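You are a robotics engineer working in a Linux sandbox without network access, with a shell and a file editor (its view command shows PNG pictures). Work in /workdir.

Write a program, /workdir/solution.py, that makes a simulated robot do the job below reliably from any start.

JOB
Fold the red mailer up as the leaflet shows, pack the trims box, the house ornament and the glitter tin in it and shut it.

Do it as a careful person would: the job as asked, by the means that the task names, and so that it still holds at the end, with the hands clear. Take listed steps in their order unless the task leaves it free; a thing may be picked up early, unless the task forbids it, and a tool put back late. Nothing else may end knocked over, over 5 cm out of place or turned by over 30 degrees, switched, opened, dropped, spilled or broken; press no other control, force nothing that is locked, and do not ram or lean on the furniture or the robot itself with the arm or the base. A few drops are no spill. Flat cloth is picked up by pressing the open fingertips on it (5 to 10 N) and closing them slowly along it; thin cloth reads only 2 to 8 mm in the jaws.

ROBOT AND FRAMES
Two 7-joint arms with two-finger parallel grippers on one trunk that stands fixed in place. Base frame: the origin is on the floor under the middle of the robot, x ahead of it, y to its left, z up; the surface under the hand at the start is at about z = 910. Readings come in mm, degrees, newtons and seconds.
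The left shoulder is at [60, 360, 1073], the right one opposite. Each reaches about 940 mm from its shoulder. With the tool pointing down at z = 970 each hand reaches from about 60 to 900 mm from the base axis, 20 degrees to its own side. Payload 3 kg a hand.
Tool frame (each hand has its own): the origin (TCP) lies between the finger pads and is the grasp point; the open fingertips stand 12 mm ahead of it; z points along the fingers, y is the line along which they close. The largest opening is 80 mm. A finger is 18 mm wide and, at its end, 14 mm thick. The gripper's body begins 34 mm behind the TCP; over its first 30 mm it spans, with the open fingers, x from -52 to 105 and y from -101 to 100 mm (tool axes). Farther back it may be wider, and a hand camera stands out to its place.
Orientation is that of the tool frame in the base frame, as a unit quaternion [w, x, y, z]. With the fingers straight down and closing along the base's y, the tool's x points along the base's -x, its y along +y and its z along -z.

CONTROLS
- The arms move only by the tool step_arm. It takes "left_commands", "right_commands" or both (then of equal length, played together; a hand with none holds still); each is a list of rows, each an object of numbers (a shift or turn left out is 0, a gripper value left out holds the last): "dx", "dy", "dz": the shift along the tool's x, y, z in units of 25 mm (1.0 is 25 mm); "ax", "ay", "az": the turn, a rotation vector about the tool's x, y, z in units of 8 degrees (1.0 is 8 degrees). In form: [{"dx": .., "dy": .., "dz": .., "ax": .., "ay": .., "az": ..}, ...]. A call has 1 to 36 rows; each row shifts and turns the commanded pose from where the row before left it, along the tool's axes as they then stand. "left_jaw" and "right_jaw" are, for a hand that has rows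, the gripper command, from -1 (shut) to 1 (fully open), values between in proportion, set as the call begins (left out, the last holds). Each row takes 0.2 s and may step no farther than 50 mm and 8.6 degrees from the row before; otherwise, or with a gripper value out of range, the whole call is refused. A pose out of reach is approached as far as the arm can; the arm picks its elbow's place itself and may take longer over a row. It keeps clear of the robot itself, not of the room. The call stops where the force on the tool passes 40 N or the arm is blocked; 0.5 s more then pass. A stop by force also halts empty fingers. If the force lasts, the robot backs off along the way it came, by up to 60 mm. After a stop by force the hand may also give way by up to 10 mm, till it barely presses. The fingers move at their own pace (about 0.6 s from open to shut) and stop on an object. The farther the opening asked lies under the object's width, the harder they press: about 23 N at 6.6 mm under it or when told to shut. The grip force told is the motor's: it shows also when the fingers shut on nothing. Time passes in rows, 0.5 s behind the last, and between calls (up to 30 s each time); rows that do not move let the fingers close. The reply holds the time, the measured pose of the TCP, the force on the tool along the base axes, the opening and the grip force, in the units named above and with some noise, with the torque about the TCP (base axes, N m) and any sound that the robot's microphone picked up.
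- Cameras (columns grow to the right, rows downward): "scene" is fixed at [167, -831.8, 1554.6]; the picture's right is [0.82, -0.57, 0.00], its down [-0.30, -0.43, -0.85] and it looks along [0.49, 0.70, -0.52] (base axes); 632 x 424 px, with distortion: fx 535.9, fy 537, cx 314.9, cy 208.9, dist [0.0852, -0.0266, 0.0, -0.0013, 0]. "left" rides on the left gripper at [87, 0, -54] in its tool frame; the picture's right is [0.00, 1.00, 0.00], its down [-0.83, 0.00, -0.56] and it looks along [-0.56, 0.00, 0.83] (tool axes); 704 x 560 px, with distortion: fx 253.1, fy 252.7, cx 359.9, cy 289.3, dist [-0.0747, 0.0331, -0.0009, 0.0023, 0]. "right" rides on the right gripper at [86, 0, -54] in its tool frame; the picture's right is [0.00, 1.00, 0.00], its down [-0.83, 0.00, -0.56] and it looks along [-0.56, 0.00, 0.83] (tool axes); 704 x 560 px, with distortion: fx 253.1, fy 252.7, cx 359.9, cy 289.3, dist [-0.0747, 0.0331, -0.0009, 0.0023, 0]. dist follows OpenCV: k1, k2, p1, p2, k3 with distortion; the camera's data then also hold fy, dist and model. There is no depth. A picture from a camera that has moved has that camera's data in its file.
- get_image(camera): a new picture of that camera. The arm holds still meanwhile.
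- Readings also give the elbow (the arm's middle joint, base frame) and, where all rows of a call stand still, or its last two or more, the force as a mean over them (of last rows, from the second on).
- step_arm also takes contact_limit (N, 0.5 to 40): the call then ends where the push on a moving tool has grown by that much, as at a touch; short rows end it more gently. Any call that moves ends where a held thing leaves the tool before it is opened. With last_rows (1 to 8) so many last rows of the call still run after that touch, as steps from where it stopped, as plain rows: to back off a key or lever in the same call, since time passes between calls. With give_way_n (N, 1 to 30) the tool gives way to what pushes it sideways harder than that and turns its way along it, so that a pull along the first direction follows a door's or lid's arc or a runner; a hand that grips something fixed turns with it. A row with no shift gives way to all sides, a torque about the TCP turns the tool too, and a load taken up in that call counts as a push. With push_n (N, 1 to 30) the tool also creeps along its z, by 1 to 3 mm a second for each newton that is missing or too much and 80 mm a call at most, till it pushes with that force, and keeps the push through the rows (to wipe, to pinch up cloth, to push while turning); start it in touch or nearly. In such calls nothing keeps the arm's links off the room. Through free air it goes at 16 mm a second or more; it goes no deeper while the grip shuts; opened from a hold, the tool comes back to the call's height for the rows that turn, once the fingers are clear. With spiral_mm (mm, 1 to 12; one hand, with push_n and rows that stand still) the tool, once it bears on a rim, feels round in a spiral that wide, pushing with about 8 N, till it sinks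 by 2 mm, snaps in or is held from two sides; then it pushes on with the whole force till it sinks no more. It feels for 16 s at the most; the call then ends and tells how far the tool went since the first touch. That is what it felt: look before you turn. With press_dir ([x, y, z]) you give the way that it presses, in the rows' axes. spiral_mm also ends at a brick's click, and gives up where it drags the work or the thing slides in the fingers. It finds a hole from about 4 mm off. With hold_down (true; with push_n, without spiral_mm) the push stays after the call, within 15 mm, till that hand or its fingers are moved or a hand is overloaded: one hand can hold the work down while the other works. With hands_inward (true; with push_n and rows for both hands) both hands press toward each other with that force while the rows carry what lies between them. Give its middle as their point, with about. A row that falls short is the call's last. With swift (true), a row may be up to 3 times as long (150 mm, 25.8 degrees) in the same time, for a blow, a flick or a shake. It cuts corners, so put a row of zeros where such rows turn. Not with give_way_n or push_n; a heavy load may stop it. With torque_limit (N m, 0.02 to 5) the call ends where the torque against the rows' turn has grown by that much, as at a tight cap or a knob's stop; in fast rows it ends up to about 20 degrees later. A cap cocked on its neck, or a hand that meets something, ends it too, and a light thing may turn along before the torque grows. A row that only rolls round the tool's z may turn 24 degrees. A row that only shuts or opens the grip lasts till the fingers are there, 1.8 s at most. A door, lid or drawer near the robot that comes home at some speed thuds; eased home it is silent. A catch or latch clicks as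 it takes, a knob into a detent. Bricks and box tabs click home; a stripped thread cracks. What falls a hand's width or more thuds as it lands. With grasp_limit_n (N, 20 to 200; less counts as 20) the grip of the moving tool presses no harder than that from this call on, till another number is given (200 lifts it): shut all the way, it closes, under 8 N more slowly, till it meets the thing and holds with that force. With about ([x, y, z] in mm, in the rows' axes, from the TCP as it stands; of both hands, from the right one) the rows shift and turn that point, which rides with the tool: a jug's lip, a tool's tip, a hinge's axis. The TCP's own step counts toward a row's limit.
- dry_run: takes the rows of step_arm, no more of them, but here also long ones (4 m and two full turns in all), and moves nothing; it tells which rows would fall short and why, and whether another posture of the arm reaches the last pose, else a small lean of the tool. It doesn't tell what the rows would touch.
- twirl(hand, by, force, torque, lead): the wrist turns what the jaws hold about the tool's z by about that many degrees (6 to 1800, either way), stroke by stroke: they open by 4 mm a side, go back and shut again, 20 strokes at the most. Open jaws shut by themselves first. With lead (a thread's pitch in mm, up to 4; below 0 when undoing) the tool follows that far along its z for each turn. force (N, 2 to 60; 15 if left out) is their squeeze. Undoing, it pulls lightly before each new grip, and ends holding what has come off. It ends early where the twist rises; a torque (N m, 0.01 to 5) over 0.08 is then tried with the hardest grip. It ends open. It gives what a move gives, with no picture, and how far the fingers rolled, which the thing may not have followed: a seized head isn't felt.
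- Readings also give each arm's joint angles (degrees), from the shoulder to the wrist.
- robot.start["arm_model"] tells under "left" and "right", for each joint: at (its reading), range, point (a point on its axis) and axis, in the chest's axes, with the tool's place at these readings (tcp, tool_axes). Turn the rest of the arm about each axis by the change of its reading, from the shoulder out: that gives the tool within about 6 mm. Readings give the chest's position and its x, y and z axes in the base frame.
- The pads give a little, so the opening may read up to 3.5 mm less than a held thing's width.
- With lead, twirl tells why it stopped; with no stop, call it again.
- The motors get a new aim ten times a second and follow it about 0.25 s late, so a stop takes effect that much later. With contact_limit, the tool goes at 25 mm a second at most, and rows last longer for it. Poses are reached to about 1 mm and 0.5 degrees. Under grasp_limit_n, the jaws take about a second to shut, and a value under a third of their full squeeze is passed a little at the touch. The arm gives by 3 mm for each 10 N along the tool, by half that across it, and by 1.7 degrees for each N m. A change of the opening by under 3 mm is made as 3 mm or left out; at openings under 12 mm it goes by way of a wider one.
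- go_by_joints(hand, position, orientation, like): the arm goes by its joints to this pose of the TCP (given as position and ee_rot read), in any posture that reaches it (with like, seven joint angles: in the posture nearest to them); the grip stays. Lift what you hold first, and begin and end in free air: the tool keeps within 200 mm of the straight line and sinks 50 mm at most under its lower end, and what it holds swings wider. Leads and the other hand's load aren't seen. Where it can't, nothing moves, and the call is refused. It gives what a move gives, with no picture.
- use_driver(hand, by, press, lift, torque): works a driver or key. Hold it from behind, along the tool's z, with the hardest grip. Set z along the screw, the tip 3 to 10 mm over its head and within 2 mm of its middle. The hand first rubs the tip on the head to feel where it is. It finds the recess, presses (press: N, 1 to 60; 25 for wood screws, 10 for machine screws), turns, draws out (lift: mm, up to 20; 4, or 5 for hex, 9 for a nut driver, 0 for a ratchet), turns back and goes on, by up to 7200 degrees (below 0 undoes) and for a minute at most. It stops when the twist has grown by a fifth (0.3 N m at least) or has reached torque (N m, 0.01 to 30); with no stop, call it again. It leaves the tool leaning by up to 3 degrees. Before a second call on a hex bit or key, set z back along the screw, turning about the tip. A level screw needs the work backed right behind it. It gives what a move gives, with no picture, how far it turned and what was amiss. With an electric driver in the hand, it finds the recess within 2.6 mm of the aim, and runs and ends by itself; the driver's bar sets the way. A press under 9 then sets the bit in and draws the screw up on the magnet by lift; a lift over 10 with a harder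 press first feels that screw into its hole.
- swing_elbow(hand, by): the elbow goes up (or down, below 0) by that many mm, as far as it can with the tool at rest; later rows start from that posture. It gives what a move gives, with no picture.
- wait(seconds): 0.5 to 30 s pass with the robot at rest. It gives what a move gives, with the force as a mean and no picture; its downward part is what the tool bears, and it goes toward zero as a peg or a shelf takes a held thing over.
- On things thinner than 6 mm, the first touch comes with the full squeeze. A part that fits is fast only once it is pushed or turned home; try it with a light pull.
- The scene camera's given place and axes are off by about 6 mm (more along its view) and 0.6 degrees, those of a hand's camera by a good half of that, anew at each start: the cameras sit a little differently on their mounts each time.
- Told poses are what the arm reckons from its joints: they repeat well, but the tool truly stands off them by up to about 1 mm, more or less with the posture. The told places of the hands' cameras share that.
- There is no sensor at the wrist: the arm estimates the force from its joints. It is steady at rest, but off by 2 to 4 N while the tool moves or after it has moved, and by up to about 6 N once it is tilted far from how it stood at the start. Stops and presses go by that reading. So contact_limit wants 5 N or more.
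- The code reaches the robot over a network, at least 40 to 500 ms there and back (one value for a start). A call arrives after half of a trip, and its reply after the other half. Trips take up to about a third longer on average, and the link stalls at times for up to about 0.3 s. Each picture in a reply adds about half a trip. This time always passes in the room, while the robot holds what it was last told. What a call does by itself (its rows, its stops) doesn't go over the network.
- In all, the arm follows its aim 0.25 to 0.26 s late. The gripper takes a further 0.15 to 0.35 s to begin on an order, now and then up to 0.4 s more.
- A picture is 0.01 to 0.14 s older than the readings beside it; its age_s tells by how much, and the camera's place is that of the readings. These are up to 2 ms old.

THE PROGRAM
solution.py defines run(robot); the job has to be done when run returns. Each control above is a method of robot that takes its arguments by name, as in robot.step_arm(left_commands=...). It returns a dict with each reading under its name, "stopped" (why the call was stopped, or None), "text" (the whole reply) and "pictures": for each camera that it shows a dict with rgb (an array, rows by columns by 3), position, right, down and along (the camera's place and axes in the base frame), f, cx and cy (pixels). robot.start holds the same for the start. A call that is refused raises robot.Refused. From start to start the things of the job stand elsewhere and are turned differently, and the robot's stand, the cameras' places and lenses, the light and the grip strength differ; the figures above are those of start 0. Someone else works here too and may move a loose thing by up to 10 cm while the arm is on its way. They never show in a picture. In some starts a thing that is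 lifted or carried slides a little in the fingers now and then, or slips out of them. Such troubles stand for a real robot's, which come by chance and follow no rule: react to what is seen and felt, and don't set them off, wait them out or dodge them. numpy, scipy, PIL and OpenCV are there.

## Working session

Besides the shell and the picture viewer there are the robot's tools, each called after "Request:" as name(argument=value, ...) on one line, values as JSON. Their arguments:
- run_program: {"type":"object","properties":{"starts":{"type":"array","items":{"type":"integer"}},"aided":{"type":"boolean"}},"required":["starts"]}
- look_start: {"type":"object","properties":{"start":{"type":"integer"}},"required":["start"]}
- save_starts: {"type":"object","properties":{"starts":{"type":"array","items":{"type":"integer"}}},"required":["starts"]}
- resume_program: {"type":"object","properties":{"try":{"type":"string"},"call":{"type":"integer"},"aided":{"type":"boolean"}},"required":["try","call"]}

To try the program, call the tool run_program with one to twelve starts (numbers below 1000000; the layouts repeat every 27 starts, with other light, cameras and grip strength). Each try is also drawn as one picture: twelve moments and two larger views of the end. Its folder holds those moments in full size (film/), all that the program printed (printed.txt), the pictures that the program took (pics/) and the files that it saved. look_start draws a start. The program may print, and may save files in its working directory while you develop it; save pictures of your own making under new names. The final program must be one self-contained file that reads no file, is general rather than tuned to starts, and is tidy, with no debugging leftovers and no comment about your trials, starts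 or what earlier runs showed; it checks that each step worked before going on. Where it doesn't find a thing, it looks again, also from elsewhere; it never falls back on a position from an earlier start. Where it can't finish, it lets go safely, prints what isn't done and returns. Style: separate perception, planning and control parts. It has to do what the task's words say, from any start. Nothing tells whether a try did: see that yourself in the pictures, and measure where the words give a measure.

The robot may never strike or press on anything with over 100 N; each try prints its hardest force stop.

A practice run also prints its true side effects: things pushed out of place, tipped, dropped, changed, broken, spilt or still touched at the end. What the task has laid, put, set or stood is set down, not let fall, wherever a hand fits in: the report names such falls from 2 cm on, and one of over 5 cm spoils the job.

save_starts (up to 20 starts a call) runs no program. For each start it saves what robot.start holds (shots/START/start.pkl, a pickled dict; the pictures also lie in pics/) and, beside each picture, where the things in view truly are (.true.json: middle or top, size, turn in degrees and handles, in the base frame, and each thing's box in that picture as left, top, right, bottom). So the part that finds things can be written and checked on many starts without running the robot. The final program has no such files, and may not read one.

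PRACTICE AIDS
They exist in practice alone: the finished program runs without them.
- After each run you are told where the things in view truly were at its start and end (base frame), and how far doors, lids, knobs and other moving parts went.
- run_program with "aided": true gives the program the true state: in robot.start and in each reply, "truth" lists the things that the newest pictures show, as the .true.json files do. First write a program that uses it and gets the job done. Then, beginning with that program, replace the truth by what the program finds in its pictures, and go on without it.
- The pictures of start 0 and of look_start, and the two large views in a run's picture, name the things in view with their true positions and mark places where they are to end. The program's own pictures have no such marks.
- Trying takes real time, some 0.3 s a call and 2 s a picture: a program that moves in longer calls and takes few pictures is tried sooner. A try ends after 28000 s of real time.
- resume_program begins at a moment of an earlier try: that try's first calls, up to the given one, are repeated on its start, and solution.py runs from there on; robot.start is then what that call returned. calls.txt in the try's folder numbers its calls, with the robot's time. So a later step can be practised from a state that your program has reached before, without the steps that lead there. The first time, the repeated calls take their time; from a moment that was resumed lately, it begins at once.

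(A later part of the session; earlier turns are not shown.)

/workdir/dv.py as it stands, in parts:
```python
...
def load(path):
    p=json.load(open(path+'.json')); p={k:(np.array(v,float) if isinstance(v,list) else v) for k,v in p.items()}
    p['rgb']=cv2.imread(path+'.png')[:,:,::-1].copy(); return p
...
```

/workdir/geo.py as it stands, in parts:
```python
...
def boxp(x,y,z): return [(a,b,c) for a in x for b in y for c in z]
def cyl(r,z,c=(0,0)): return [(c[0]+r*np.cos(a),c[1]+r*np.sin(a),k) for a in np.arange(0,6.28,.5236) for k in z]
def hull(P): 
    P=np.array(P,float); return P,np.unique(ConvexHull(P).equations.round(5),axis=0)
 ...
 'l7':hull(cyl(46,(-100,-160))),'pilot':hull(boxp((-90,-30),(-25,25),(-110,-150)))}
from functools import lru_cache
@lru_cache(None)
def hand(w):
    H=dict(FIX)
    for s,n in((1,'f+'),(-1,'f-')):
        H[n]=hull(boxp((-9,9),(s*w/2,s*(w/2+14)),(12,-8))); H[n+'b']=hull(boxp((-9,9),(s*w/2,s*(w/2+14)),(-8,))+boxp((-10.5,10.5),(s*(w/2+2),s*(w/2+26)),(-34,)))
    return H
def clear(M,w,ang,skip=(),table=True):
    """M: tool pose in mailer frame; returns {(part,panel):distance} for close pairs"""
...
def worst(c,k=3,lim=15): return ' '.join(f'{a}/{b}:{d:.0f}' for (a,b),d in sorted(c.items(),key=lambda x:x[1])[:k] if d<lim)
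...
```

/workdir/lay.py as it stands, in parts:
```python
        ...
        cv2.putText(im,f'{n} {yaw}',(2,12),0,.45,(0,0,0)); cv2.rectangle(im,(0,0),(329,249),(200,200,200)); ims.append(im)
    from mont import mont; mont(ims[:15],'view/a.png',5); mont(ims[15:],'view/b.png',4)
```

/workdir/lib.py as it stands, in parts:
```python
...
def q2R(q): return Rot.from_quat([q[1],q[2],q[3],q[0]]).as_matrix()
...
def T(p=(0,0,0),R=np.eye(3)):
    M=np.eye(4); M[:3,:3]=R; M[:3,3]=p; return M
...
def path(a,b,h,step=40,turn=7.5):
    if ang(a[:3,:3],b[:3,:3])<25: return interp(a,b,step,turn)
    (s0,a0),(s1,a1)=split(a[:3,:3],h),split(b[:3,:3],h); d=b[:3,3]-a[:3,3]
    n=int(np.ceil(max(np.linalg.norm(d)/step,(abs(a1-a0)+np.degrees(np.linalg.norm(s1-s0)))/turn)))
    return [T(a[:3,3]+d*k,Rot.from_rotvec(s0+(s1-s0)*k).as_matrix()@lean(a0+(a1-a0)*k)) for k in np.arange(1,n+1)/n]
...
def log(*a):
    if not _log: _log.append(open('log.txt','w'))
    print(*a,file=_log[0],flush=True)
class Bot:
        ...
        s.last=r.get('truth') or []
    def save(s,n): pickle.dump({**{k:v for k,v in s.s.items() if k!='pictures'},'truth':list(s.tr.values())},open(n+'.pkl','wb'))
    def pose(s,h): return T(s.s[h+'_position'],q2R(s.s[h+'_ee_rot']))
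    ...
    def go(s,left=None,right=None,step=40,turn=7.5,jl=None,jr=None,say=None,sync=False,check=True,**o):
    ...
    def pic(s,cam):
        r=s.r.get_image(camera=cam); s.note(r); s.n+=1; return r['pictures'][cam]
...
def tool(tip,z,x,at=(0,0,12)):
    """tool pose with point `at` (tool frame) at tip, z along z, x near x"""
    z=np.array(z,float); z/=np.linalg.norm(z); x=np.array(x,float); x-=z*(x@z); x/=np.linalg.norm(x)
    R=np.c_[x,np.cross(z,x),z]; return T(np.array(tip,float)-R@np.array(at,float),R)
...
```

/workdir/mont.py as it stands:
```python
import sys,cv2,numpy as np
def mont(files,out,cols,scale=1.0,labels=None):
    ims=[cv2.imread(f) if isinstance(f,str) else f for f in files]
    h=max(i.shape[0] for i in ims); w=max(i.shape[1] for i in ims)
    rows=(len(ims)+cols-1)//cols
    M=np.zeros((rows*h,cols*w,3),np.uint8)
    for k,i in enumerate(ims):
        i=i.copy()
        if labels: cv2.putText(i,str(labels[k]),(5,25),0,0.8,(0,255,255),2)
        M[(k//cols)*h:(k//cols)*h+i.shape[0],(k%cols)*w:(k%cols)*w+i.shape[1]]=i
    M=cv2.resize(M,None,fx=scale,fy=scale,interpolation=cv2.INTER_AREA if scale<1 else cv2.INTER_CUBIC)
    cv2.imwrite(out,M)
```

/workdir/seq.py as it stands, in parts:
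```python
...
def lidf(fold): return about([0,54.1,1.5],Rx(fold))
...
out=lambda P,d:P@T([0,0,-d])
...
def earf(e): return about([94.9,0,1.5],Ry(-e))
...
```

View /workdir/runs/061_start2/film/11_197s.png

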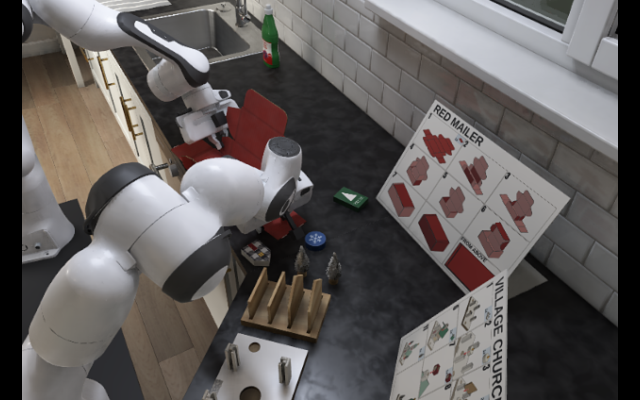

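```bash
cd /workdir; tail -15 runs/061_start2/calls.txt | cut -c1-250; python3 - <<'E'
import pickle
for n in ('st005','st006','st008','st010','st011','st013'):
    s=pickle.load(open('/workdir/runs/061_start2/%s.pkl'%n,'rb'))
    print(n,s['t'],s['right_force'],s['right_position'],s['right_wrist_torque'],s['right_joint angles'],s['right_elbow'],s['left_elbow'])
print(s['text'][:1500])
E
cat runs/060_start2/log.txt | cut -c1-220 | tail -70
```

```text
90 170.6 s step_arm
91 171.1 s get_image
92 171.8 s dry_run
93 175.5 s step_arm
94 175.9 s dry_run
95 177.8 s step_arm
96 180.1 s step_arm
97 181.5 s step_arm
98 181.9 s dry_run
99 189.2 s step_arm
100 189.7 s dry_run
101 191.5 s step_arm
102 193.6 s step_arm
103 194.1 s dry_run
104 196.3 s step_arm
st005 180.1 [-1.8, -1.0, 24.7] [572.3, -77.8, 926.6] [-0.42, 0.18, 0.17] [-33.6, 31.4, 61.4, 122.2, -20.6, 39.2, -59.4] [264.9, -408.9, 1321.9] [217.0, 398.8, 1356.9]
st006 181.5 [-1.9, -0.9, 24.7] [572.3, -77.8, 926.6] [-0.43, 0.18, 0.17] [-33.6, 31.4, 61.4, 122.2, -20.6, 39.2, -59.4] [264.9, -408.9, 1321.9] [217.0, 398.8, 1356.9]
st008 189.2 [-1.9, -0.7, 25.0] [572.3, -77.8, 926.6] [-0.42, 0.18, 0.19] [-33.6, 31.4, 61.4, 122.2, -20.6, 39.2, -59.4] [264.9, -408.9, 1321.9] [203.0, 382.0, 1365.9]
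st010 191.5 [-1.1, -0.2, 23.8] [572.4, -77.8, 926.6] [-0.41, 0.2, 0.16] [-33.6, 31.4, 61.4, 122.3, -20.5, 39.2, -59.4] [264.9, -408.9, 1321.9] [207.0, 369.1, 1365.0]
st011 193.6 [-1.6, -0.8, 24.5] [572.4, -77.8, 926.5] [-0.42, 0.18, 0.16] [-33.6, 31.4, 61.4, 122.2, -20.5, 39.2, -59.4] [264.9, -408.9, 1321.9] [207.0, 369.1, 1365.0]
st013 196.3 [-0.1, 1.4, 1.2] [572.4, -79.1, 927.2] [-0.22, -0.21, 0.06] [-33.6, 31.5, 61.4, 121.9, -20.8, 39.9, -60.2] [264.9, -408.9, 1321.9] [167.2, 357.9, 1382.0]
t: 196.3
left_position: [575.2, 262.2, 956.9]
left_ee_rot: [0.244, 0.514, 0.789, -0.233]
left_force: [-0.8, 2.3, 0.0]
left_wrist_torque: [-0.44, 0.18, 0.11]
left_gripper_width: 6.9
left_finger_force: 3.2
left_joint angles: [-4.5, 4.5, 7.2, 135.1, 58.2, 45.1, -107.9]
left_elbow: [167.2, 357.9, 1382.0]
right_position: [572.4, -79.1, 927.2]
right_ee_rot: [-0.082, 0.755, -0.644, -0.097]
right_force: [-0.1, 1.4, 1.2]
right_wrist_torque: [-0.22, -0.21, 0.06]
right_gripper_width: 60.0
right_finger_force: 0.0
right_joint angles: [-33.6, 31.5, 61.4, 121.9, -20.8, 39.9, -60.2]
right_elbow: [264.9, -408.9, 1321.9]
left joints allow a turn about the tool's z of: [100.0, -220.0]
chest position: [-0.7, -0.3, 1072.8]
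chest axes: [[1.0, 0.0001, 0.0008], [-0.0001, 1.0, 0.0003], [-0.0008, -0.0003, 1.0]]
stops so far: 1, the hardest at 40 N
stopped in row 7 (right hand): the force on the tool passed its limit at 40 N (the readings are from after the stop); the commanded pose is now the measured one
    bw=2.7 fw=106.1 l=3.5 llw=9.7 [([541.0, 129.0, 943.0], -89.0, 35)]
    bw=3.1 fw=83.7 l=4.0 llw=9.4 [([540.0, 129.0, 943.0], -89.0, 34)]
#53 t=93.9 at base r p[539.2  98.6 957.3] e[ 0.5 -0.2  3.4] 0.6 F[0.4 0.  9.8] w59.8 
#55 t=98.5 down l p[ 672.8  244.9 1021.7] e[1.4 1.2 0.8] 0.5 F[2.1 0.8 1.2] w2.8 r p[548.2  98.6 927.7] e[ 0.1 -0.3  1.4] 0.4 F[-3.3 -0.3  6.3] w59.6 
    bw=48.8 fw=82.9 l=5.1 llw=9.6 [([549.0, 130.0, 914.0], -89.0, 2)]
#59 t=103.9 press r p[549.7  98.6 925.9] e[ 2.3  0.8 -2.4] 0.7 F[-0.6 -1.4 23.8] w59.3 
    bw=53.4 fw=82.8 l=2.8 llw=9.9 [([549.0, 129.0, 912.0], -89.0, 0)]
#61 t=107.5 76 l p[ 630.1  243.1 1037.7] e[0.2 0.1 0. ] 0.3 F[ 1.  -1.5 -2.8] w2.8 
    bw=72.4 fw=82.8 l=3.6 llw=9.6 [([548.0, 129.0, 913.0], -89.0, 1)]
#63 t=110.3 ease l p[ 672.7  242.3 1019.5] e[-0.6 -1.5 -0.2] 0.4 F[-5.9 -1.9 -3.2] w2.8 
#70 t=127.8 press r p[554.7 -69.7 926.6] e[ 1.3  0.8 -3.3] 0.2 F[-3.1  0.1 24.3] w59.8 
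#72 t=130.6 open l p[ 647.1  241.2 1040.3] e[0.9 0.  0.8] 0.2 F[ 2.7  1.  -1.4] w80.0 
    bw=49.4 l=2.8 llw=3.2 row=1.7 [([547.0, 129.0, 915.0], -89.0, 2)]
#74 t=136.6 143 l p[467.9 240.6 994.3] e[ 0.5 -0.8  0. ] 0.3 F[ 1.3 -2.7  3.6] w80.0 
    l=9.7 llw=7.5 [([547.0, 129.0, 912.0], -89.0, 0)]
#78 t=152.1 over r p[584.8  99.5 973. ] e[-1.4 -0.1  0. ] 0.3 F[1.3 0.  2.1] w0.0 
    bw=137.7 fw=82.7 l=7.0 llw=5.9 [([550.0, 132.0, 912.0], -85.0, 0)]
#81 t=156.1 150 r p[568.1  99.2 959.7] e[ 2.2 -0.1  6.8] 0.4 F[ 3.2 -0.3 13.3] w0.0 
    bw=141.8 fw=82.4 [([546.0, 132.0, 911.0], -86.0, 0)]
#82 t=157.5 153.0 r p[566.6  98.9 957.6] e[ 2.3 -0.3  7.3] 0.3 F[ 1.3 -2.1 16.1] w0.0 
    bw=144.4 fw=82.4 [([546.0, 132.0, 911.0], -86.0, 0)]
est 145.9447839480521
#83 t=158.9 155.5 r p[565.4  98.8 955.9] e[ 2.3 -0.4  7.9] 0.4 F[ 1.5 -2.4 16.6] w0.0 
    bw=146.4 fw=82.4 [([546.0, 132.0, 911.0], -86.0, 0)]
est 147.90184466295906
#84 t=160.3 158.0 r p[564.5  98.9 954.4] e[ 2.4 -0.3  8.8] 0.4 F[ 1.3 -2.5 18.7] w0.0 
    bw=148.1 fw=82.4 [([546.0, 132.0, 911.0], -86.0, 0)]
est 149.5451119547809
    bw=138.1 fw=81.7 l=2.1 llw=1.9 [([546.0, 133.0, 911.0], -83.0, 0)]
#88 t=168.8 back l p[ 603.   241.2 1046.3] e[ 1.1 -0.9 -0.4] 0.2 F[-0.7  0.1 -2.7] w79.8 
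    bw=83.3 [([544.0, 119.0, 911.0], -82.0, 0)]
     [([544.0, 119.0, 911.0], -82.0, 0)]
== ears 91
#97 t=181.5 press r p[572.9 -78.2 926.5] e[ 2.6  1.  -3.4] 0.5 F[-0.4 -0.6 22.6] w60.0 
#101 t=192.3 astride l p[586.2 263.7 956.5] e[-0.7  0.5 -0.3] 0.2 F[-3.3  2.2 -1.2] w39.8 
#102 t=194.5 pinch l p[586.1 263.4 956.7] e[-0.8  0.2 -0.1] 0.3 F[-4.3  1.2 -1.2] w2.8 
    lbe=-6.7 lfe=-8.4 rbe=-11.1 rfe=-6.5 row=4.2 [([544.0, 118.0, 920.0], -82.0, 4)]
#104 t=199.3 90 l p[546.3 215.1 961.9] e[-1.4 -0.2  0.4] 0.7 F[-3.4 -2.2 -2.7] w2.8 
    bw=78.7 lbe=88.4 lfe=-8.4 llw=11.4 rbe=-11.1 rfe=-6.5 riw=4.8 row=-6.7 rwt=3.5 [([545.0, 118.0, 924.0], -82.0, 2)]
    bw=78.2 lbe=82.2 lfe=-8.4 llw=11.4 rbe=-11.1 rfe=-6.5 row=3.0 [([545.0, 119.0, 919.0], -82.0, 4)]
#107 t=204.3 push l p[550.2 185.3 962.4] e[-1.6 -0.3  0.9] 0.3 F[-1.   2.8 -0.7] w20.0 
    bw=76.2 fw=79.6 lbe=120.8 lfe=-8.4 llw=11.4 rbe=-11.1 rfe=-6.5 row=3.3 [([545.0, 119.0, 918.0], -82.0, 3)]
#109 t=206.1 push l p[551.8 175.7 961.6] e[-1.4 -0.   0.1] 0.3 F[-1.   3.6 -1. ] w20.0 
    bw=75.4 fw=79.6 lbe=131.7 lfe=-8.4 llw=11.4 rbe=-11.1 rfe=-6.5 row=2.1 [([545.0, 119.0, 915.0], -82.0, 2)]
    fw=79.6 lbe=69.9 lfe=-8.4 llw=11.4 rbe=-11.1 rfe=-6.5 [([545.0, 119.0, 912.0], -82.0, 0)]
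#118 t=218.0 astride l p[478.8 233.  964.8] e[ 0.1  0.1 -0.4] 0.3 F[-2.1 -1.5  2.7] w49.9 
#119 t=220.8 pinch l p[479.  232.2 964.7] e[ 0.3 -0.7 -0.5] 0.2 F[-0.9 -1.4  0.9] w2.8 
    fw=83.7 lbe=69.9 lfe=21.8 rbe=-11.1 rfe=-6.5 row=-2.2 [([545.0, 119.0, 912.0], -82.0, 1)]
#121 t=224.6 90 l p[500.4 209.1 966.7] e[-0.   0.4 -0.5] 0.2 F[-2.2  1.5  0.2] w2.8 
    fw=84.5 lbe=69.9 lfe=89.8 rbe=-11.1 rfe=-6.5 [([545.0, 119.0, 912.0], -82.0, 0)]
    fw=84.6 lbe=69.9 lfe=82.2 rbe=-11.1 rfe=-6.5 [([545.0, 119.0, 912.0], -82.0, 0)]
#124 t=228.7 push l p[504.6 179.7 967. ] e[ 0.   0.7 -0.2] 0.3 F[-1.4  2.3  1.1] w20.0 
    bw=68.7 fw=80.4 lbe=69.9 lfe=135.0 rbe=-11.1 rfe=-6.5 [([545.0, 119.0, 912.0], -82.0, 0)]
#126 t=230.6 push l p[506.2 169.9 967.2] e[0.2 0.8 0. ] 0.3 F[-1.2  3.3  2. ] w20.0 
    bw=68.7 fw=77.6 lbe=69.9 lfe=143.2 rbe=-11.1 rfe=-6.5 [([545.0, 119.0, 912.0], -82.0, 0)]
    fw=71.2 lbe=69.9 lfe=77.8 llw=11.4 rbe=-11.1 rfe=-6.5 [([545.0, 119.0, 912.0], -82.0, 0)]
== ears2 135
#141 t=257.5 press l p[517.9 317.1 926.9] e[ 3.7  0.9 -3. ] 0.3 F[ 1.7 -1.2 22.2] w59.6 
#145 t=262.3 astride r p[626.2  -7.8 957.2] e[0.2 0.  0.4] 0.1 F[2.  1.1 1. ] w40.0 
#146 t=264.5 pinch r p[626.3  -8.  956.9] e[ 0.3 -0.2  0.1] 0.6 F[ 1.7 -0.8  0.6] w2.8 
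    lbe=69.8 lfe=77.7 rbe=-4.1 rfe=-6.5 rlw=-20.8 [([545.0, 119.0, 912.0], -82.0, 0)]
#148 t=269.2 90 r p[575.4  27.3 962.4] e[ 0.3 -0.1  0.9] 0.5 F[0.  2.1 1.2] w2.8 
    bw=84.0 lbe=69.8 lfe=77.7 rbe=90.1 rfe=-6.5 rlw=-7.8 [([545.0, 119.0, 912.0], -82.0, 0)]
    bw=83.9 lbe=69.8 lfe=77.7 rbe=85.1 rfe=-6.5 rlw=-7.8 [([545.0, 119.0, 912.0], -82.0, 0)]
#151 t=273.8 push r p[570.8  57.5 962.2] e[-0.1  0.4  0.7] 0.5 F[0.1 0.7 0.4] w20.0 
    bw=82.8 fw=71.2 lbe=69.8 rbe=127.2 rfe=-6.5 rlw=-7.8 [([545.0, 119.0, 912.0], -82.0, 0)]
#153 t=275.6 push r p[569.1  67.3 961.8] e[-0.4  0.3  0.3] 0.5 F[0.3 1.2 1. ] w19.8 
    bw=80.6 fw=71.2 lbe=69.8 rbe=136.5 rfe=-6.5 rlw=-7.8 [([545.0, 119.0, 912.0], -82.0, 0)]
    fw=71.2 lbe=69.8 lfe=77.7 rbe=73.3 rfe=-6.6 rlw=-7.7 [([545.0, 119.0, 912.0], -82.0, 0)]
#162 t=287.7 astride r p[513.1  -8.5 982.8] e[-0.5 -0.  17.6] 1.3 F[-2.  -1.5  6. ] w50.1 STOP stopped in row 5 (right hand): the force on the tool passed its limit at 42 N (the readings are from after the stop); the com
```

```bash
cd /workdir; python3 - <<'E'
import cv2,glob,numpy as np,pickle
from dv import *
from lib import *
from mont import mont
ims=[]
for n in range(27):
    st=pickle.load(open(f'shots/{n}/start.pkl','rb')); P=st['pictures']['scene']
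    for h in('left','right'):
        X=T(st[h+'_position'],q2R(st[h+'_ee_rot']))
        c=(X@[0,0,-60,1])[:3]; d=c-np.array(P['position']); z=d@P['along']; u=P['f']*(d@P['right'])/z+P['cx']; v=P['f']*(d@P['down'])/z+P['cy']
        if 70<u<560 and 60<v<360 and z<900:
            im=P['rgb'][int(v)-60:int(v)+60,int(u)-70:int(u)+70,::-1]; im=cv2.resize(im,None,fx=3,fy=3,interpolation=cv2.INTER_CUBIC)
            def pr(p):
                d=(X@[*p,1])[:3]-np.array(P['position']); z=d@P['along']; return (int((P['f']*(d@P['right'])/z+P['cx']-int(u)+70)*3),int((P['f']*(d@P['down'])/z+P['cy']-int(v)+60)*3))
            for p in((-52,0,-64),(0,0,0),(105,0,-60)): cv2.circle(im,pr(p),3,(0,0,255),-1)
            cv2.putText(im,f'{n}{h}',(5,20),0,.6,(0,255,255),1); ims.append(im)
print(len(ims)); mont(ims[:9],'view/a.png',3)
E
```

```text
14
```

View /workdir/view/a.png

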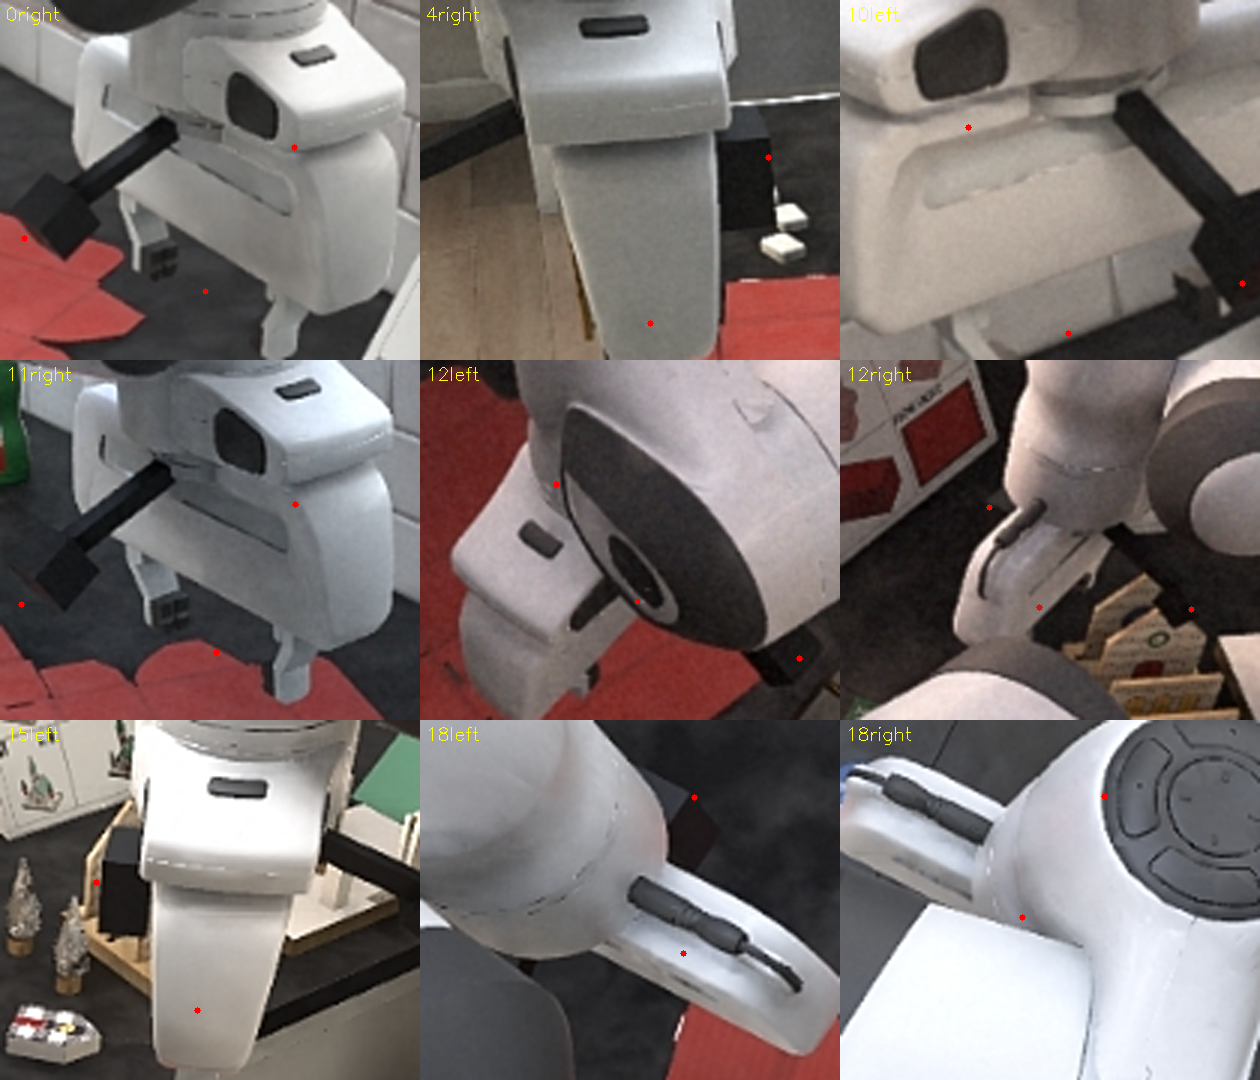

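```bash
cd /workdir; cat > solution.py <<'E'
import sys; sys.path.insert(0,'/workdir')
from seq import *
def run(robot):
    b=Bot(robot); P=robot.start['pictures']['scene']; c=np.array(P['position']); al=np.array(P['along']); dn=np.array(P['down']); rt=np.array(P['right'])
    p=c+al*560+dn*60; out=[]
    ray=p-dn*60-c; ray/=np.linalg.norm(ray)
    for a in (180,90,0,270,225):
        x=np.cos(np.radians(a))*al+np.sin(np.radians(a))*rt
        X=tool(p,dn,x,(0,0,0))
        try: b.go(right=X)
        except RuntimeError as e: log(a,e); b.cmd['right']=b.pose('right'); continue
        b.go(right=[X]*4,check=False); out.append((b.pose('right'),b.pic('scene')))
    pickle.dump(out,open('hand.pkl','wb'))
E
```

```text
(no output)
```

Request:
run_program(starts=[0], aided=true)

```text
start 0: the program ran to its end; ended at 35 s after 20 calls; force stops 0; side effects: none; picture: runs/062_start0/film.png
truly, at the start (base frame, mm): red mailer middle [593.0, 109.0, 911.0], turned -66.0 degrees; trims box middle [669.0, -227.0, 919.0], turned 82.0 degrees; red mailer inside top [596.0, 110.0, 913.0], turned -66.0 degrees; house ornament middle [480.0, -78.0, 919.0], turned -33.0 degrees; glitter tin middle [473.0, -224.0, 919.0], turned 100.0 degrees; snowy tree middle [568.0, -360.0, 957.0], turned -90.0 degrees; snowy tree middle [515.0, -307.0, 957.0], turned -90.0 degrees; blue window gable middle [481.0, -430.0, 975.0], turned -135.0 degrees; red door gable middle [452.0, -400.0, 975.0], turned -135.0 degrees; red mailer left back ear middle [624.0, 252.0, 911.0], turned to 0.0 degrees (shut 90.0, open 0.0); red mailer left lid wing middle [707.0, 281.0, 911.0], turned to 0.0 degrees (shut 90.0, open 0.0); red mailer left outer wall middle [540.0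, 230.0, 911.0], turned to -0.0 degrees (shut 90.0, open 0.0); window wall middle [422.0, -370.0, 949.0], turned -135.0 degrees; red mailer left wall top middle [524.0, 264.0, 911.0], turned to 0.0 degrees (shut 90.0, open 0.0); red mailer back wall middle [674.0, 144.0, 911.0], turned to -0.0 degrees (shut 90.0, open 0.0); red mailer lid middle [753.0, 179.0, 911.0], turned to -0.0 degrees (shut 90.0, open 0.0)
truly, at the end (base frame, mm): red mailer middle [593.0, 109.0, 911.0], turned -66.0 degrees; trims box middle [669.0, -227.0, 919.0], turned 82.0 degrees; red mailer inside top [596.0, 110.0, 913.0], turned -66.0 degrees; house ornament middle [480.0, -78.0, 919.0], turned -33.0 degrees; glitter tin middle [473.0, -224.0, 919.0], turned 100.0 degrees; blue window gable middle [481.0, -430.0, 975.0], turned -135.0 degrees; red door gable middle [452.0, -400.0, 975.0], turned -135.0 degrees; window wall middle [422.0, -370.0, 949.0], turned -135.0 degrees; red mailer left back ear middle [624.0, 252.0, 911.0], turned to 0.0 degrees (shut 90.0, open 0.0); red mailer left lid wing middle [707.0, 281.0, 911.0], turned to 0.0 degrees (shut 90.0, open 0.0); window wall middle [392.0, -340.0, 949.0], turned -135.0 degrees; red mailer left outer wall middle [540.0, 230.0, 911.0], turned to -0.0 degrees (shut 90.0, open 0.0); red mailer left wall top middle [524.0, 264.0, 911.0], turned to 0.0 degrees (shut 90.0, open 0.0); red mailer back wall middle [674.0, 144.0, 911.0], turned to -0.0 degrees (shut 90.0, open 0.0); wall holder middle [437.0, -385.0, 919.0], turned -135.0 degrees; red mailer lid middle [753.0, 179.0, 911.0], turned to -0.0 degrees (shut 90.0, open 0.0)
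truly, parts that move: red mailer left back ear turns from 90 (shut) to 0 (open) degrees: 0 at the start, 0 to 0 on the way, 0 at the end; red mailer left lid wing turns from 90 (shut) to 0 (open) degrees: 0 at the start, 0 to 0 on the way, 0 at the end; red mailer left outer wall turns from 90 (shut) to 0 (open) degrees: -0 at the start, -0 to -0 on the way, -0 at the end; red mailer left wall top turns from 90 (shut) to 0 (open) degrees: 0 at the start, 0 to 0 on the way, 0 at the end; red mailer back wall turns from 90 (shut) to 0 (open) degrees: -0 at the start, -0 to -0 on the way, -0 at the end; red mailer lid turns from 90 (shut) to 0 (open) degrees: -0 at the start, -0 to -0 on the way, -0 at the end
```

```bash
cd /workdir; cat runs/062_start0/log.txt; cat dv.py; cat > t6.py <<'E'
import pickle,cv2
from dv import *
from geo import *
from mont import mont
ims=[]
for X,P in pickle.load(open('runs/062_start0/hand.pkl','rb')):
    c=np.array(P['position']); 
    def pr(Q):
        d=np.array(Q,float)@X[:3,:3].T+X[:3,3]-c; z=d@P['along']; return np.c_[P['f']*(d@P['right'])/z+P['cx'],P['fy']*(d@P['down'])/z+P['cy']]
    u,v=pr([[0,0,-80]])[0].astype(int); S=2.6
    im=cv2.resize(P['rgb'][v-115:v+105,u-120:u+120,::-1],None,fx=S,fy=S,interpolation=cv2.INTER_CUBIC)
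    for h,(Q,E) in hand(80).items(): cv2.polylines(im,[cv2.convexHull(((pr(Q)-[u-120,v-115]+.5)*S).astype(np.int32))],True,(0,0,255),1)
    cv2.putText(im,str((X[:3,:3].T@P['along']).round(2)),(5,20),0,.6,(0,255,255),2); ims.append(im)
mont(ims,'view/a.png',2)
E
python3 t6.py
```

```text
import json,cv2,numpy as np
from mont import mont
def load(path):
    p=json.load(open(path+'.json')); p={k:(np.array(v,float) if isinstance(v,list) else v) for k,v in p.items()}
    p['rgb']=cv2.imread(path+'.png')[:,:,::-1].copy(); return p
def project(p,P):
    d=np.asarray(P,float)-p['position']
    z=d@p['along']; z=np.where(z>1,z,np.nan); x=d@p['right']/z; y=d@p['down']/z
    k1,k2,p1,p2,k3=p['dist']; r2=x*x+y*y; g=1+k1*r2+k2*r2*r2+k3*r2**3
    xd=x*g+2*p1*x*y+p2*(r2+2*x*x); yd=y*g+p1*(r2+2*y*y)+2*p2*x*y
    return np.stack([p['cx']+p['f']*xd,p['cy']+p['fy']*yd],-1)
def ortho(p,c,yaw,ur,vr,z,s=2):
    u=np.arange(ur[0]*s,ur[1]*s)/s; v=np.arange(vr[1]*s,vr[0]*s,-1)/s
    U,V=np.meshgrid(u,v); a=np.radians(yaw)
    P=np.stack([c[0]+U*np.cos(a)-V*np.sin(a),c[1]+U*np.sin(a)+V*np.cos(a),np.full(U.shape,z)],-1)
    m=np.nan_to_num(project(p,P),nan=-1).astype(np.float32)
    return cv2.remap(p['rgb'],m[...,0],m[...,1],cv2.INTER_CUBIC)[:,:,::-1].copy()
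def grid(im,ur,vr,s,step=20):
    for u in range(int(np.ceil(ur[0]/step))*step,ur[1],step):
        x=int((u-ur[0])*s); im[::4,x]=(255,255,0); cv2.putText(im,str(u),(x+1,12),0,0.4,(0,255,255),1)
    for v in range(int(np.ceil(vr[0]/step))*step+step,vr[1],step):
        y=int((vr[1]-v)*s); im[y,::4]=(255,255,0); cv2.putText(im,str(v),(0,y-2),0,0.4,(0,255,255),1)
    return imcat: runs/062_start0/log.txt: No such file or directory
```

View /workdir/view/a.png

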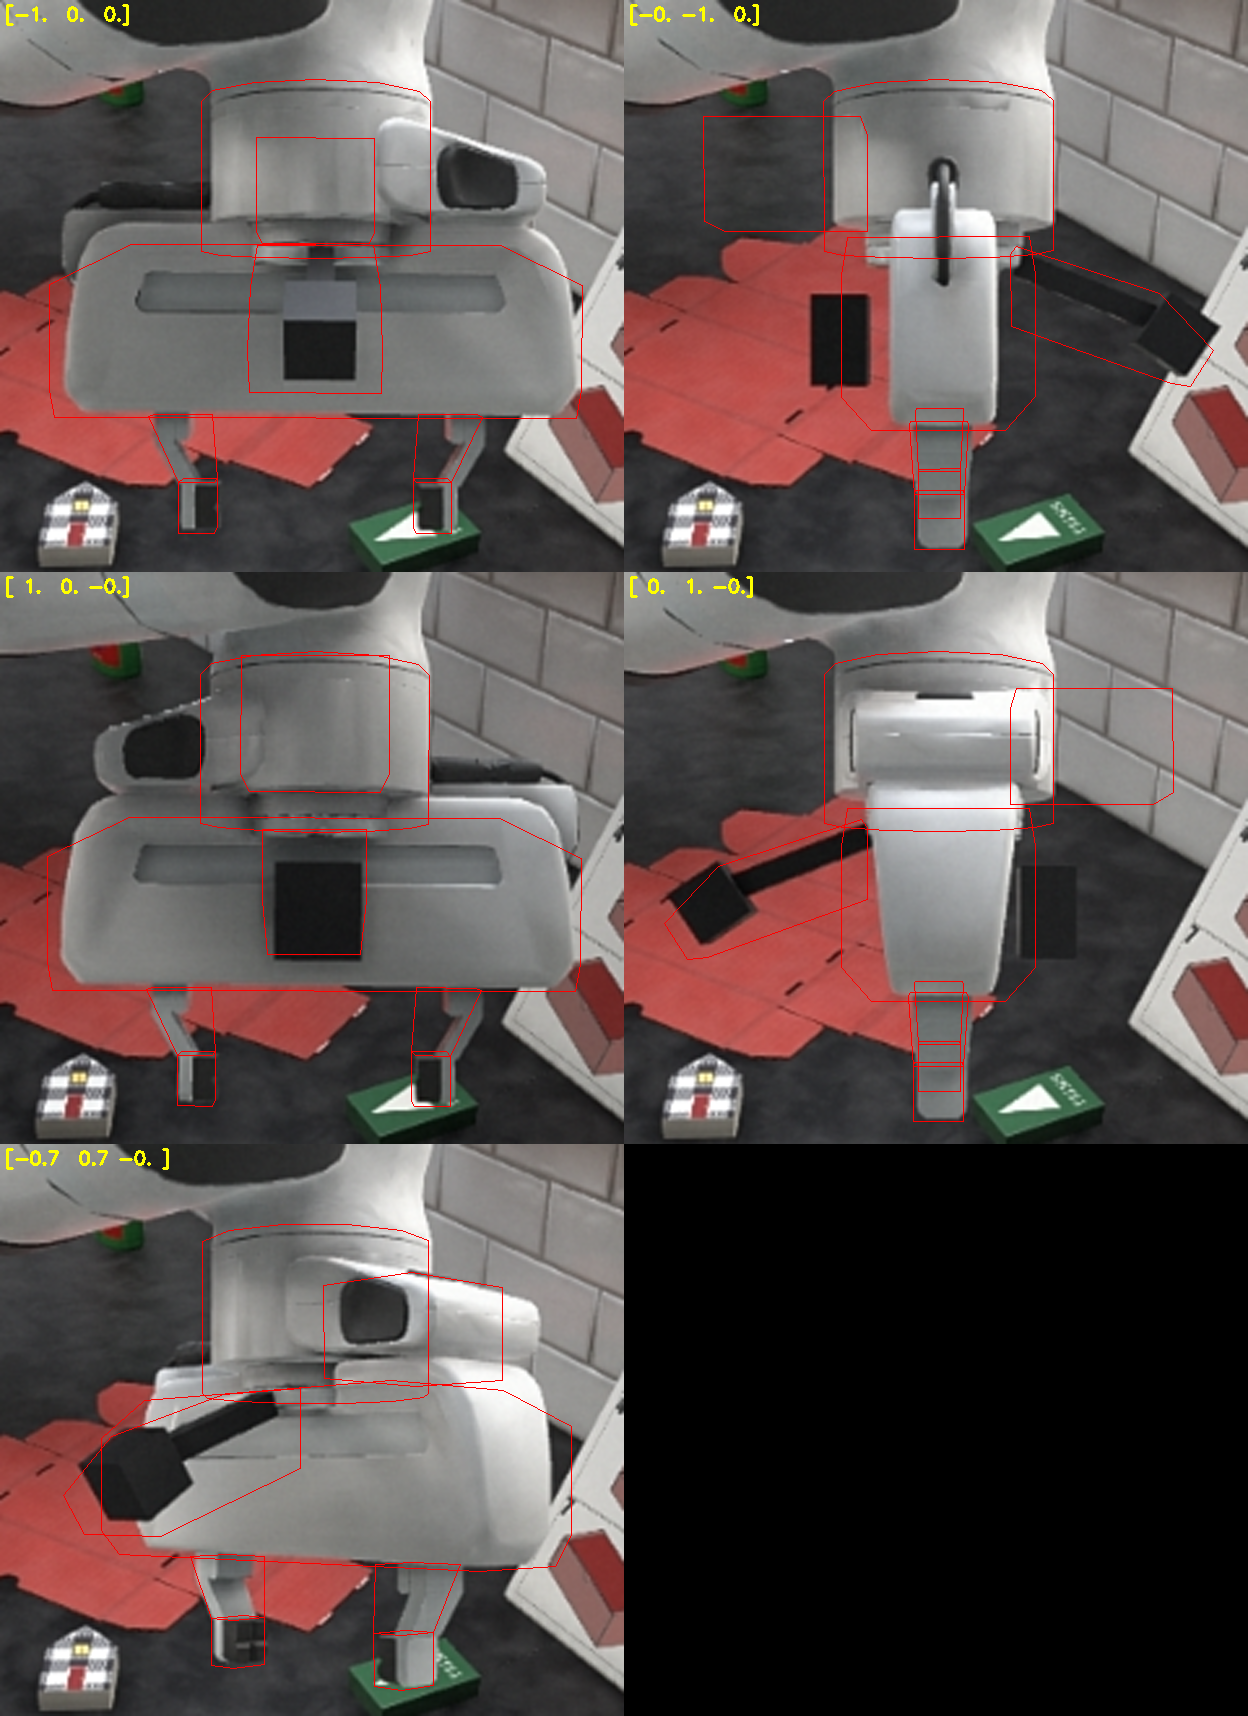

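```bash
cd /workdir; python3 - <<'E'
import re
s=open('geo.py').read()
a=s.index("FIX={"); b=s.index("from functools")
s=s[:a]+'''FIX={'body':hull(boxp((-19,19),(-101,101),(-34,))+boxp((-26,26),(-98,98),(-100,))+boxp((-32,32),(-25,25),(-95,-105))),
 'cam':hull([(x,y,z) for x,z in((78,-61),(96,-48),(110,-69),(91,-83)) for y in(-14,14)]),
 'rod':hull([(x,y,z) for x,z in((30,-90),(30,-102),(82,-66),(86,-78)) for y in(-6,6)]),
 'box':hull(boxp((-52,-28),(-17,17),(-45,-82))),
 'l7':hull(cyl(45,(-105,-165))),'pilot':hull(boxp((-34,34),(-90,90),(-105,-150)))}
'''+s[b:]
open('geo.py','w').write(s)
E
cat > t5.py <<'E'
from geo import *
from seq import *
def bear3(e,a,u,v,w=83):
    c,s=np.cos(np.radians(a)),np.sin(np.radians(a)); return lidf(w)@earf(e)@tool([u,v,1.5],[-s,-c,0],[c,-s,0],(0,0,0))
for a,u,v in ((42,135,98),(48,139,103),(52,138,104),(45,141,101)):
  print(a,u,v)
  for e in (-8,0,10,20,30,45,60,75,88,100):
    X=bear3(e,a,u,v)
    ang=dict(fw=83,bw=83,rbe=e,rfe=-8,lbe=-10,lfe=-8)
    print(' ',e,worst(clear(X,6,ang,skip=(('f','rbe'),)),5))
E
python3 t5.py
```

```text
42 135 98
  -8 box/rlw:-12 cam/riw:12 cam/table:13 body/rlw:15
  0 box/rlw:-13 cam/riw:12 body/rlw:14
  10 box/rlw:-11 cam/riw:12 body/rlw:15
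  20 box/rlw:-5 body/rfe:10 cam/riw:13
  30 box/rlw:-0 body/rfe:5 body/fw:12
  45 body/fw:3 box/rlw:5 body/rfe:9
  60 body/fw:5 cam/rfe:6 box/rlw:11 rod/rfe:14
  75 cam/rfe:4 rod/rfe:10
  88 cam/rfe:9 rod/rfe:11 cam/fw:13 rod/fw:13
  100 cam/fw:9 rod/fw:9 f+/bw:13 cam/rfe:14
48 139 103
  -8 box/rlw:-5 cam/table:7 cam/riw:10
  0 box/rlw:-6 cam/riw:8 cam/table:9
  10 box/rlw:-5 cam/riw:8 cam/table:12
  20 box/rlw:-2 cam/riw:10 body/rfe:13
  30 box/rlw:3 body/rfe:6 cam/riw:12
  45 body/fw:4 body/rfe:7 box/rlw:10
  60 body/fw:4 cam/rfe:7 rod/rfe:14
  75 cam/rfe:6 rod/rfe:11 body/fw:14
  88 cam/rfe:13 rod/rfe:14
  100 rod/fw:11 cam/fw:12
52 138 104
  -8 box/rlw:-3 cam/table:1 cam/riw:9
  0 box/rlw:-3 cam/riw:3 cam/table:4
  10 box/rlw:-2 cam/riw:3 cam/table:7
  20 box/rlw:-1 cam/riw:5 cam/table:10 body/rfe:11
  30 box/rlw:4 body/rfe:5 cam/riw:8 cam/table:12
  45 body/fw:2 body/rfe:6 cam/riw:11 box/rlw:12 cam/rwt:14
  60 body/fw:3 cam/rfe:6 rod/rfe:13 cam/riw:13 cam/rwt:14
  75 cam/rfe:4 rod/rfe:8 body/fw:12
  88 rod/rfe:12 cam/rfe:12 rod/fw:14
  100 rod/fw:10 cam/fw:11
45 141 101
  -8 box/rlw:-7 cam/table:10 cam/riw:11
  0 box/rlw:-7 cam/riw:10 cam/table:13
  10 box/rlw:-6 cam/riw:10
  20 box/rlw:-3 cam/riw:12 body/rfe:14
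  30 box/rlw:3 body/rfe:6 cam/riw:14
  45 body/fw:3 body/rfe:6 box/rlw:9
  60 body/fw:3 cam/rfe:10 box/rlw:15
  75 cam/rfe:9 body/fw:13 rod/rfe:15
  88 cam/rfe:14
  100 cam/fw:13 rod/fw:14
```

```bash
cd /workdir; cat > t5.py <<'E'
from geo import *
from seq import *
def bear3(e,a,u,v,w=83):
    c,s=np.cos(np.radians(a)),np.sin(np.radians(a)); return lidf(w)@earf(e)@tool([u,v,1.5],[-s,-c,0],[c,-s,0],(0,0,0))
for a,u,v,w,fe in ((36,137,98,79,-8),(40,137,98,78,-8),(40,137,98,78,72),(36,137,98,79,72)):
  print(a,u,v,w,fe)
  X=bear3(32,a,u,v,83); print('  open',worst(clear(X,80,dict(fw=83,bw=83,rbe=-9,rfe=fe)),6))
  for e in (32,40,50,60,75,88,100,110,120,130):
    X=bear3(e,a,u,v,w)
    ang=dict(fw=83,bw=w,rbe=e,rfe=fe,lbe=-10,lfe=-8)
    print(' ',e,worst(clear(X,3,ang,skip=(('f','rbe'),)),5))
E
python3 t5.py
```

```text
36 137 98 79 -8
  open box/rlw:-1 f-b/rbe:6 f-/rbe:7 body/rfe:7 body/fw:13
  32 box/rlw:-1 body/rfe:14
  40 box/rlw:1 body/fw:12 body/rfe:15
  50 box/rlw:5 body/fw:13
  60 box/rlw:8 cam/rfe:11 body/fw:13
  75 cam/rfe:10 box/rlw:13
  88 cam/rfe:12 cam/fw:14
  100 cam/fw:8 box/l:14 rod/fw:15 f+/bw:15
  110 cam/fw:1 body/l:5 rod/fw:8 box/l:11 f+/bw:12
  120 cam/fw:-8 body/l:-7 body/bw:3 rod/fw:3 box/l:8
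  130 body/l:-19 cam/fw:-10 body/bw:-8 pilot/l:-1 box/l:5
40 137 98 78 -8
  open box/rlw:1 body/rfe:5 f-b/rbe:6 f-/rbe:7 body/fw:12
  32 box/rlw:1 body/rfe:14
  40 box/rlw:3 body/fw:12 body/rfe:15
  50 box/rlw:7 body/fw:12
  60 cam/rfe:9 box/rlw:10 body/fw:14
  75 cam/rfe:7 box/rlw:14 rod/rfe:15
  88 cam/rfe:9 cam/fw:12
  100 cam/fw:6 rod/fw:12 cam/rfe:14 f+/bw:15
  110 cam/fw:-1 rod/fw:5 body/l:6 f+/bw:11 box/l:13
  120 cam/fw:-7 body/l:-6 rod/fw:-0 body/bw:3 f+/bw:8
  130 body/l:-18 cam/fw:-10 body/bw:-9 pilot/l:3 rod/fw:5
40 137 98 78 72
  open f+/rfe:-1 f+b/rfe:-0 box/rlw:1 f-b/rbe:6 f-/rbe:7 body/fw:12
  32 box/rlw:1
  40 box/rlw:3 body/rfe:11 body/fw:12
  50 box/rlw:7 body/rfe:10 body/fw:12
  60 box/rlw:10 body/rfe:12 body/fw:14
  75 body/rfe:13 box/rlw:14
  88 cam/fw:12 cam/rfe:12 body/rfe:13
  100 cam/fw:6 body/rfe:12 rod/fw:12 cam/rfe:14 f+/bw:15
  110 cam/fw:-1 rod/fw:5 body/l:6 body/rfe:11 f+/bw:11
  120 cam/fw:-7 body/l:-6 rod/fw:-0 body/bw:3 f+/bw:8
  130 body/l:-18 cam/fw:-10 body/bw:-9 pilot/l:3 rod/fw:5
36 137 98 79 72
  open f+/rfe:-1 box/rlw:-1 f+b/rfe:0 f-b/rbe:6 f-/rbe:7 body/fw:13
  32 box/rlw:-1
  40 box/rlw:1 body/rfe:11 body/fw:12
  50 box/rlw:5 body/rfe:11 body/fw:13
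  60 box/rlw:8 body/rfe:13 body/fw:13
  75 box/rlw:13 body/rfe:14
  88 body/rfe:13 cam/fw:14 cam/rfe:14
  100 cam/fw:8 body/rfe:13 box/l:14 rod/fw:15 f+/bw:15
  110 cam/fw:1 body/l:5 rod/fw:8 box/l:11 body/rfe:12
  120 cam/fw:-8 body/l:-7 body/bw:3 rod/fw:3 box/l:8
  130 body/l:-19 cam/fw:-10 body/bw:-8 pilot/l:-1 box/l:5
```

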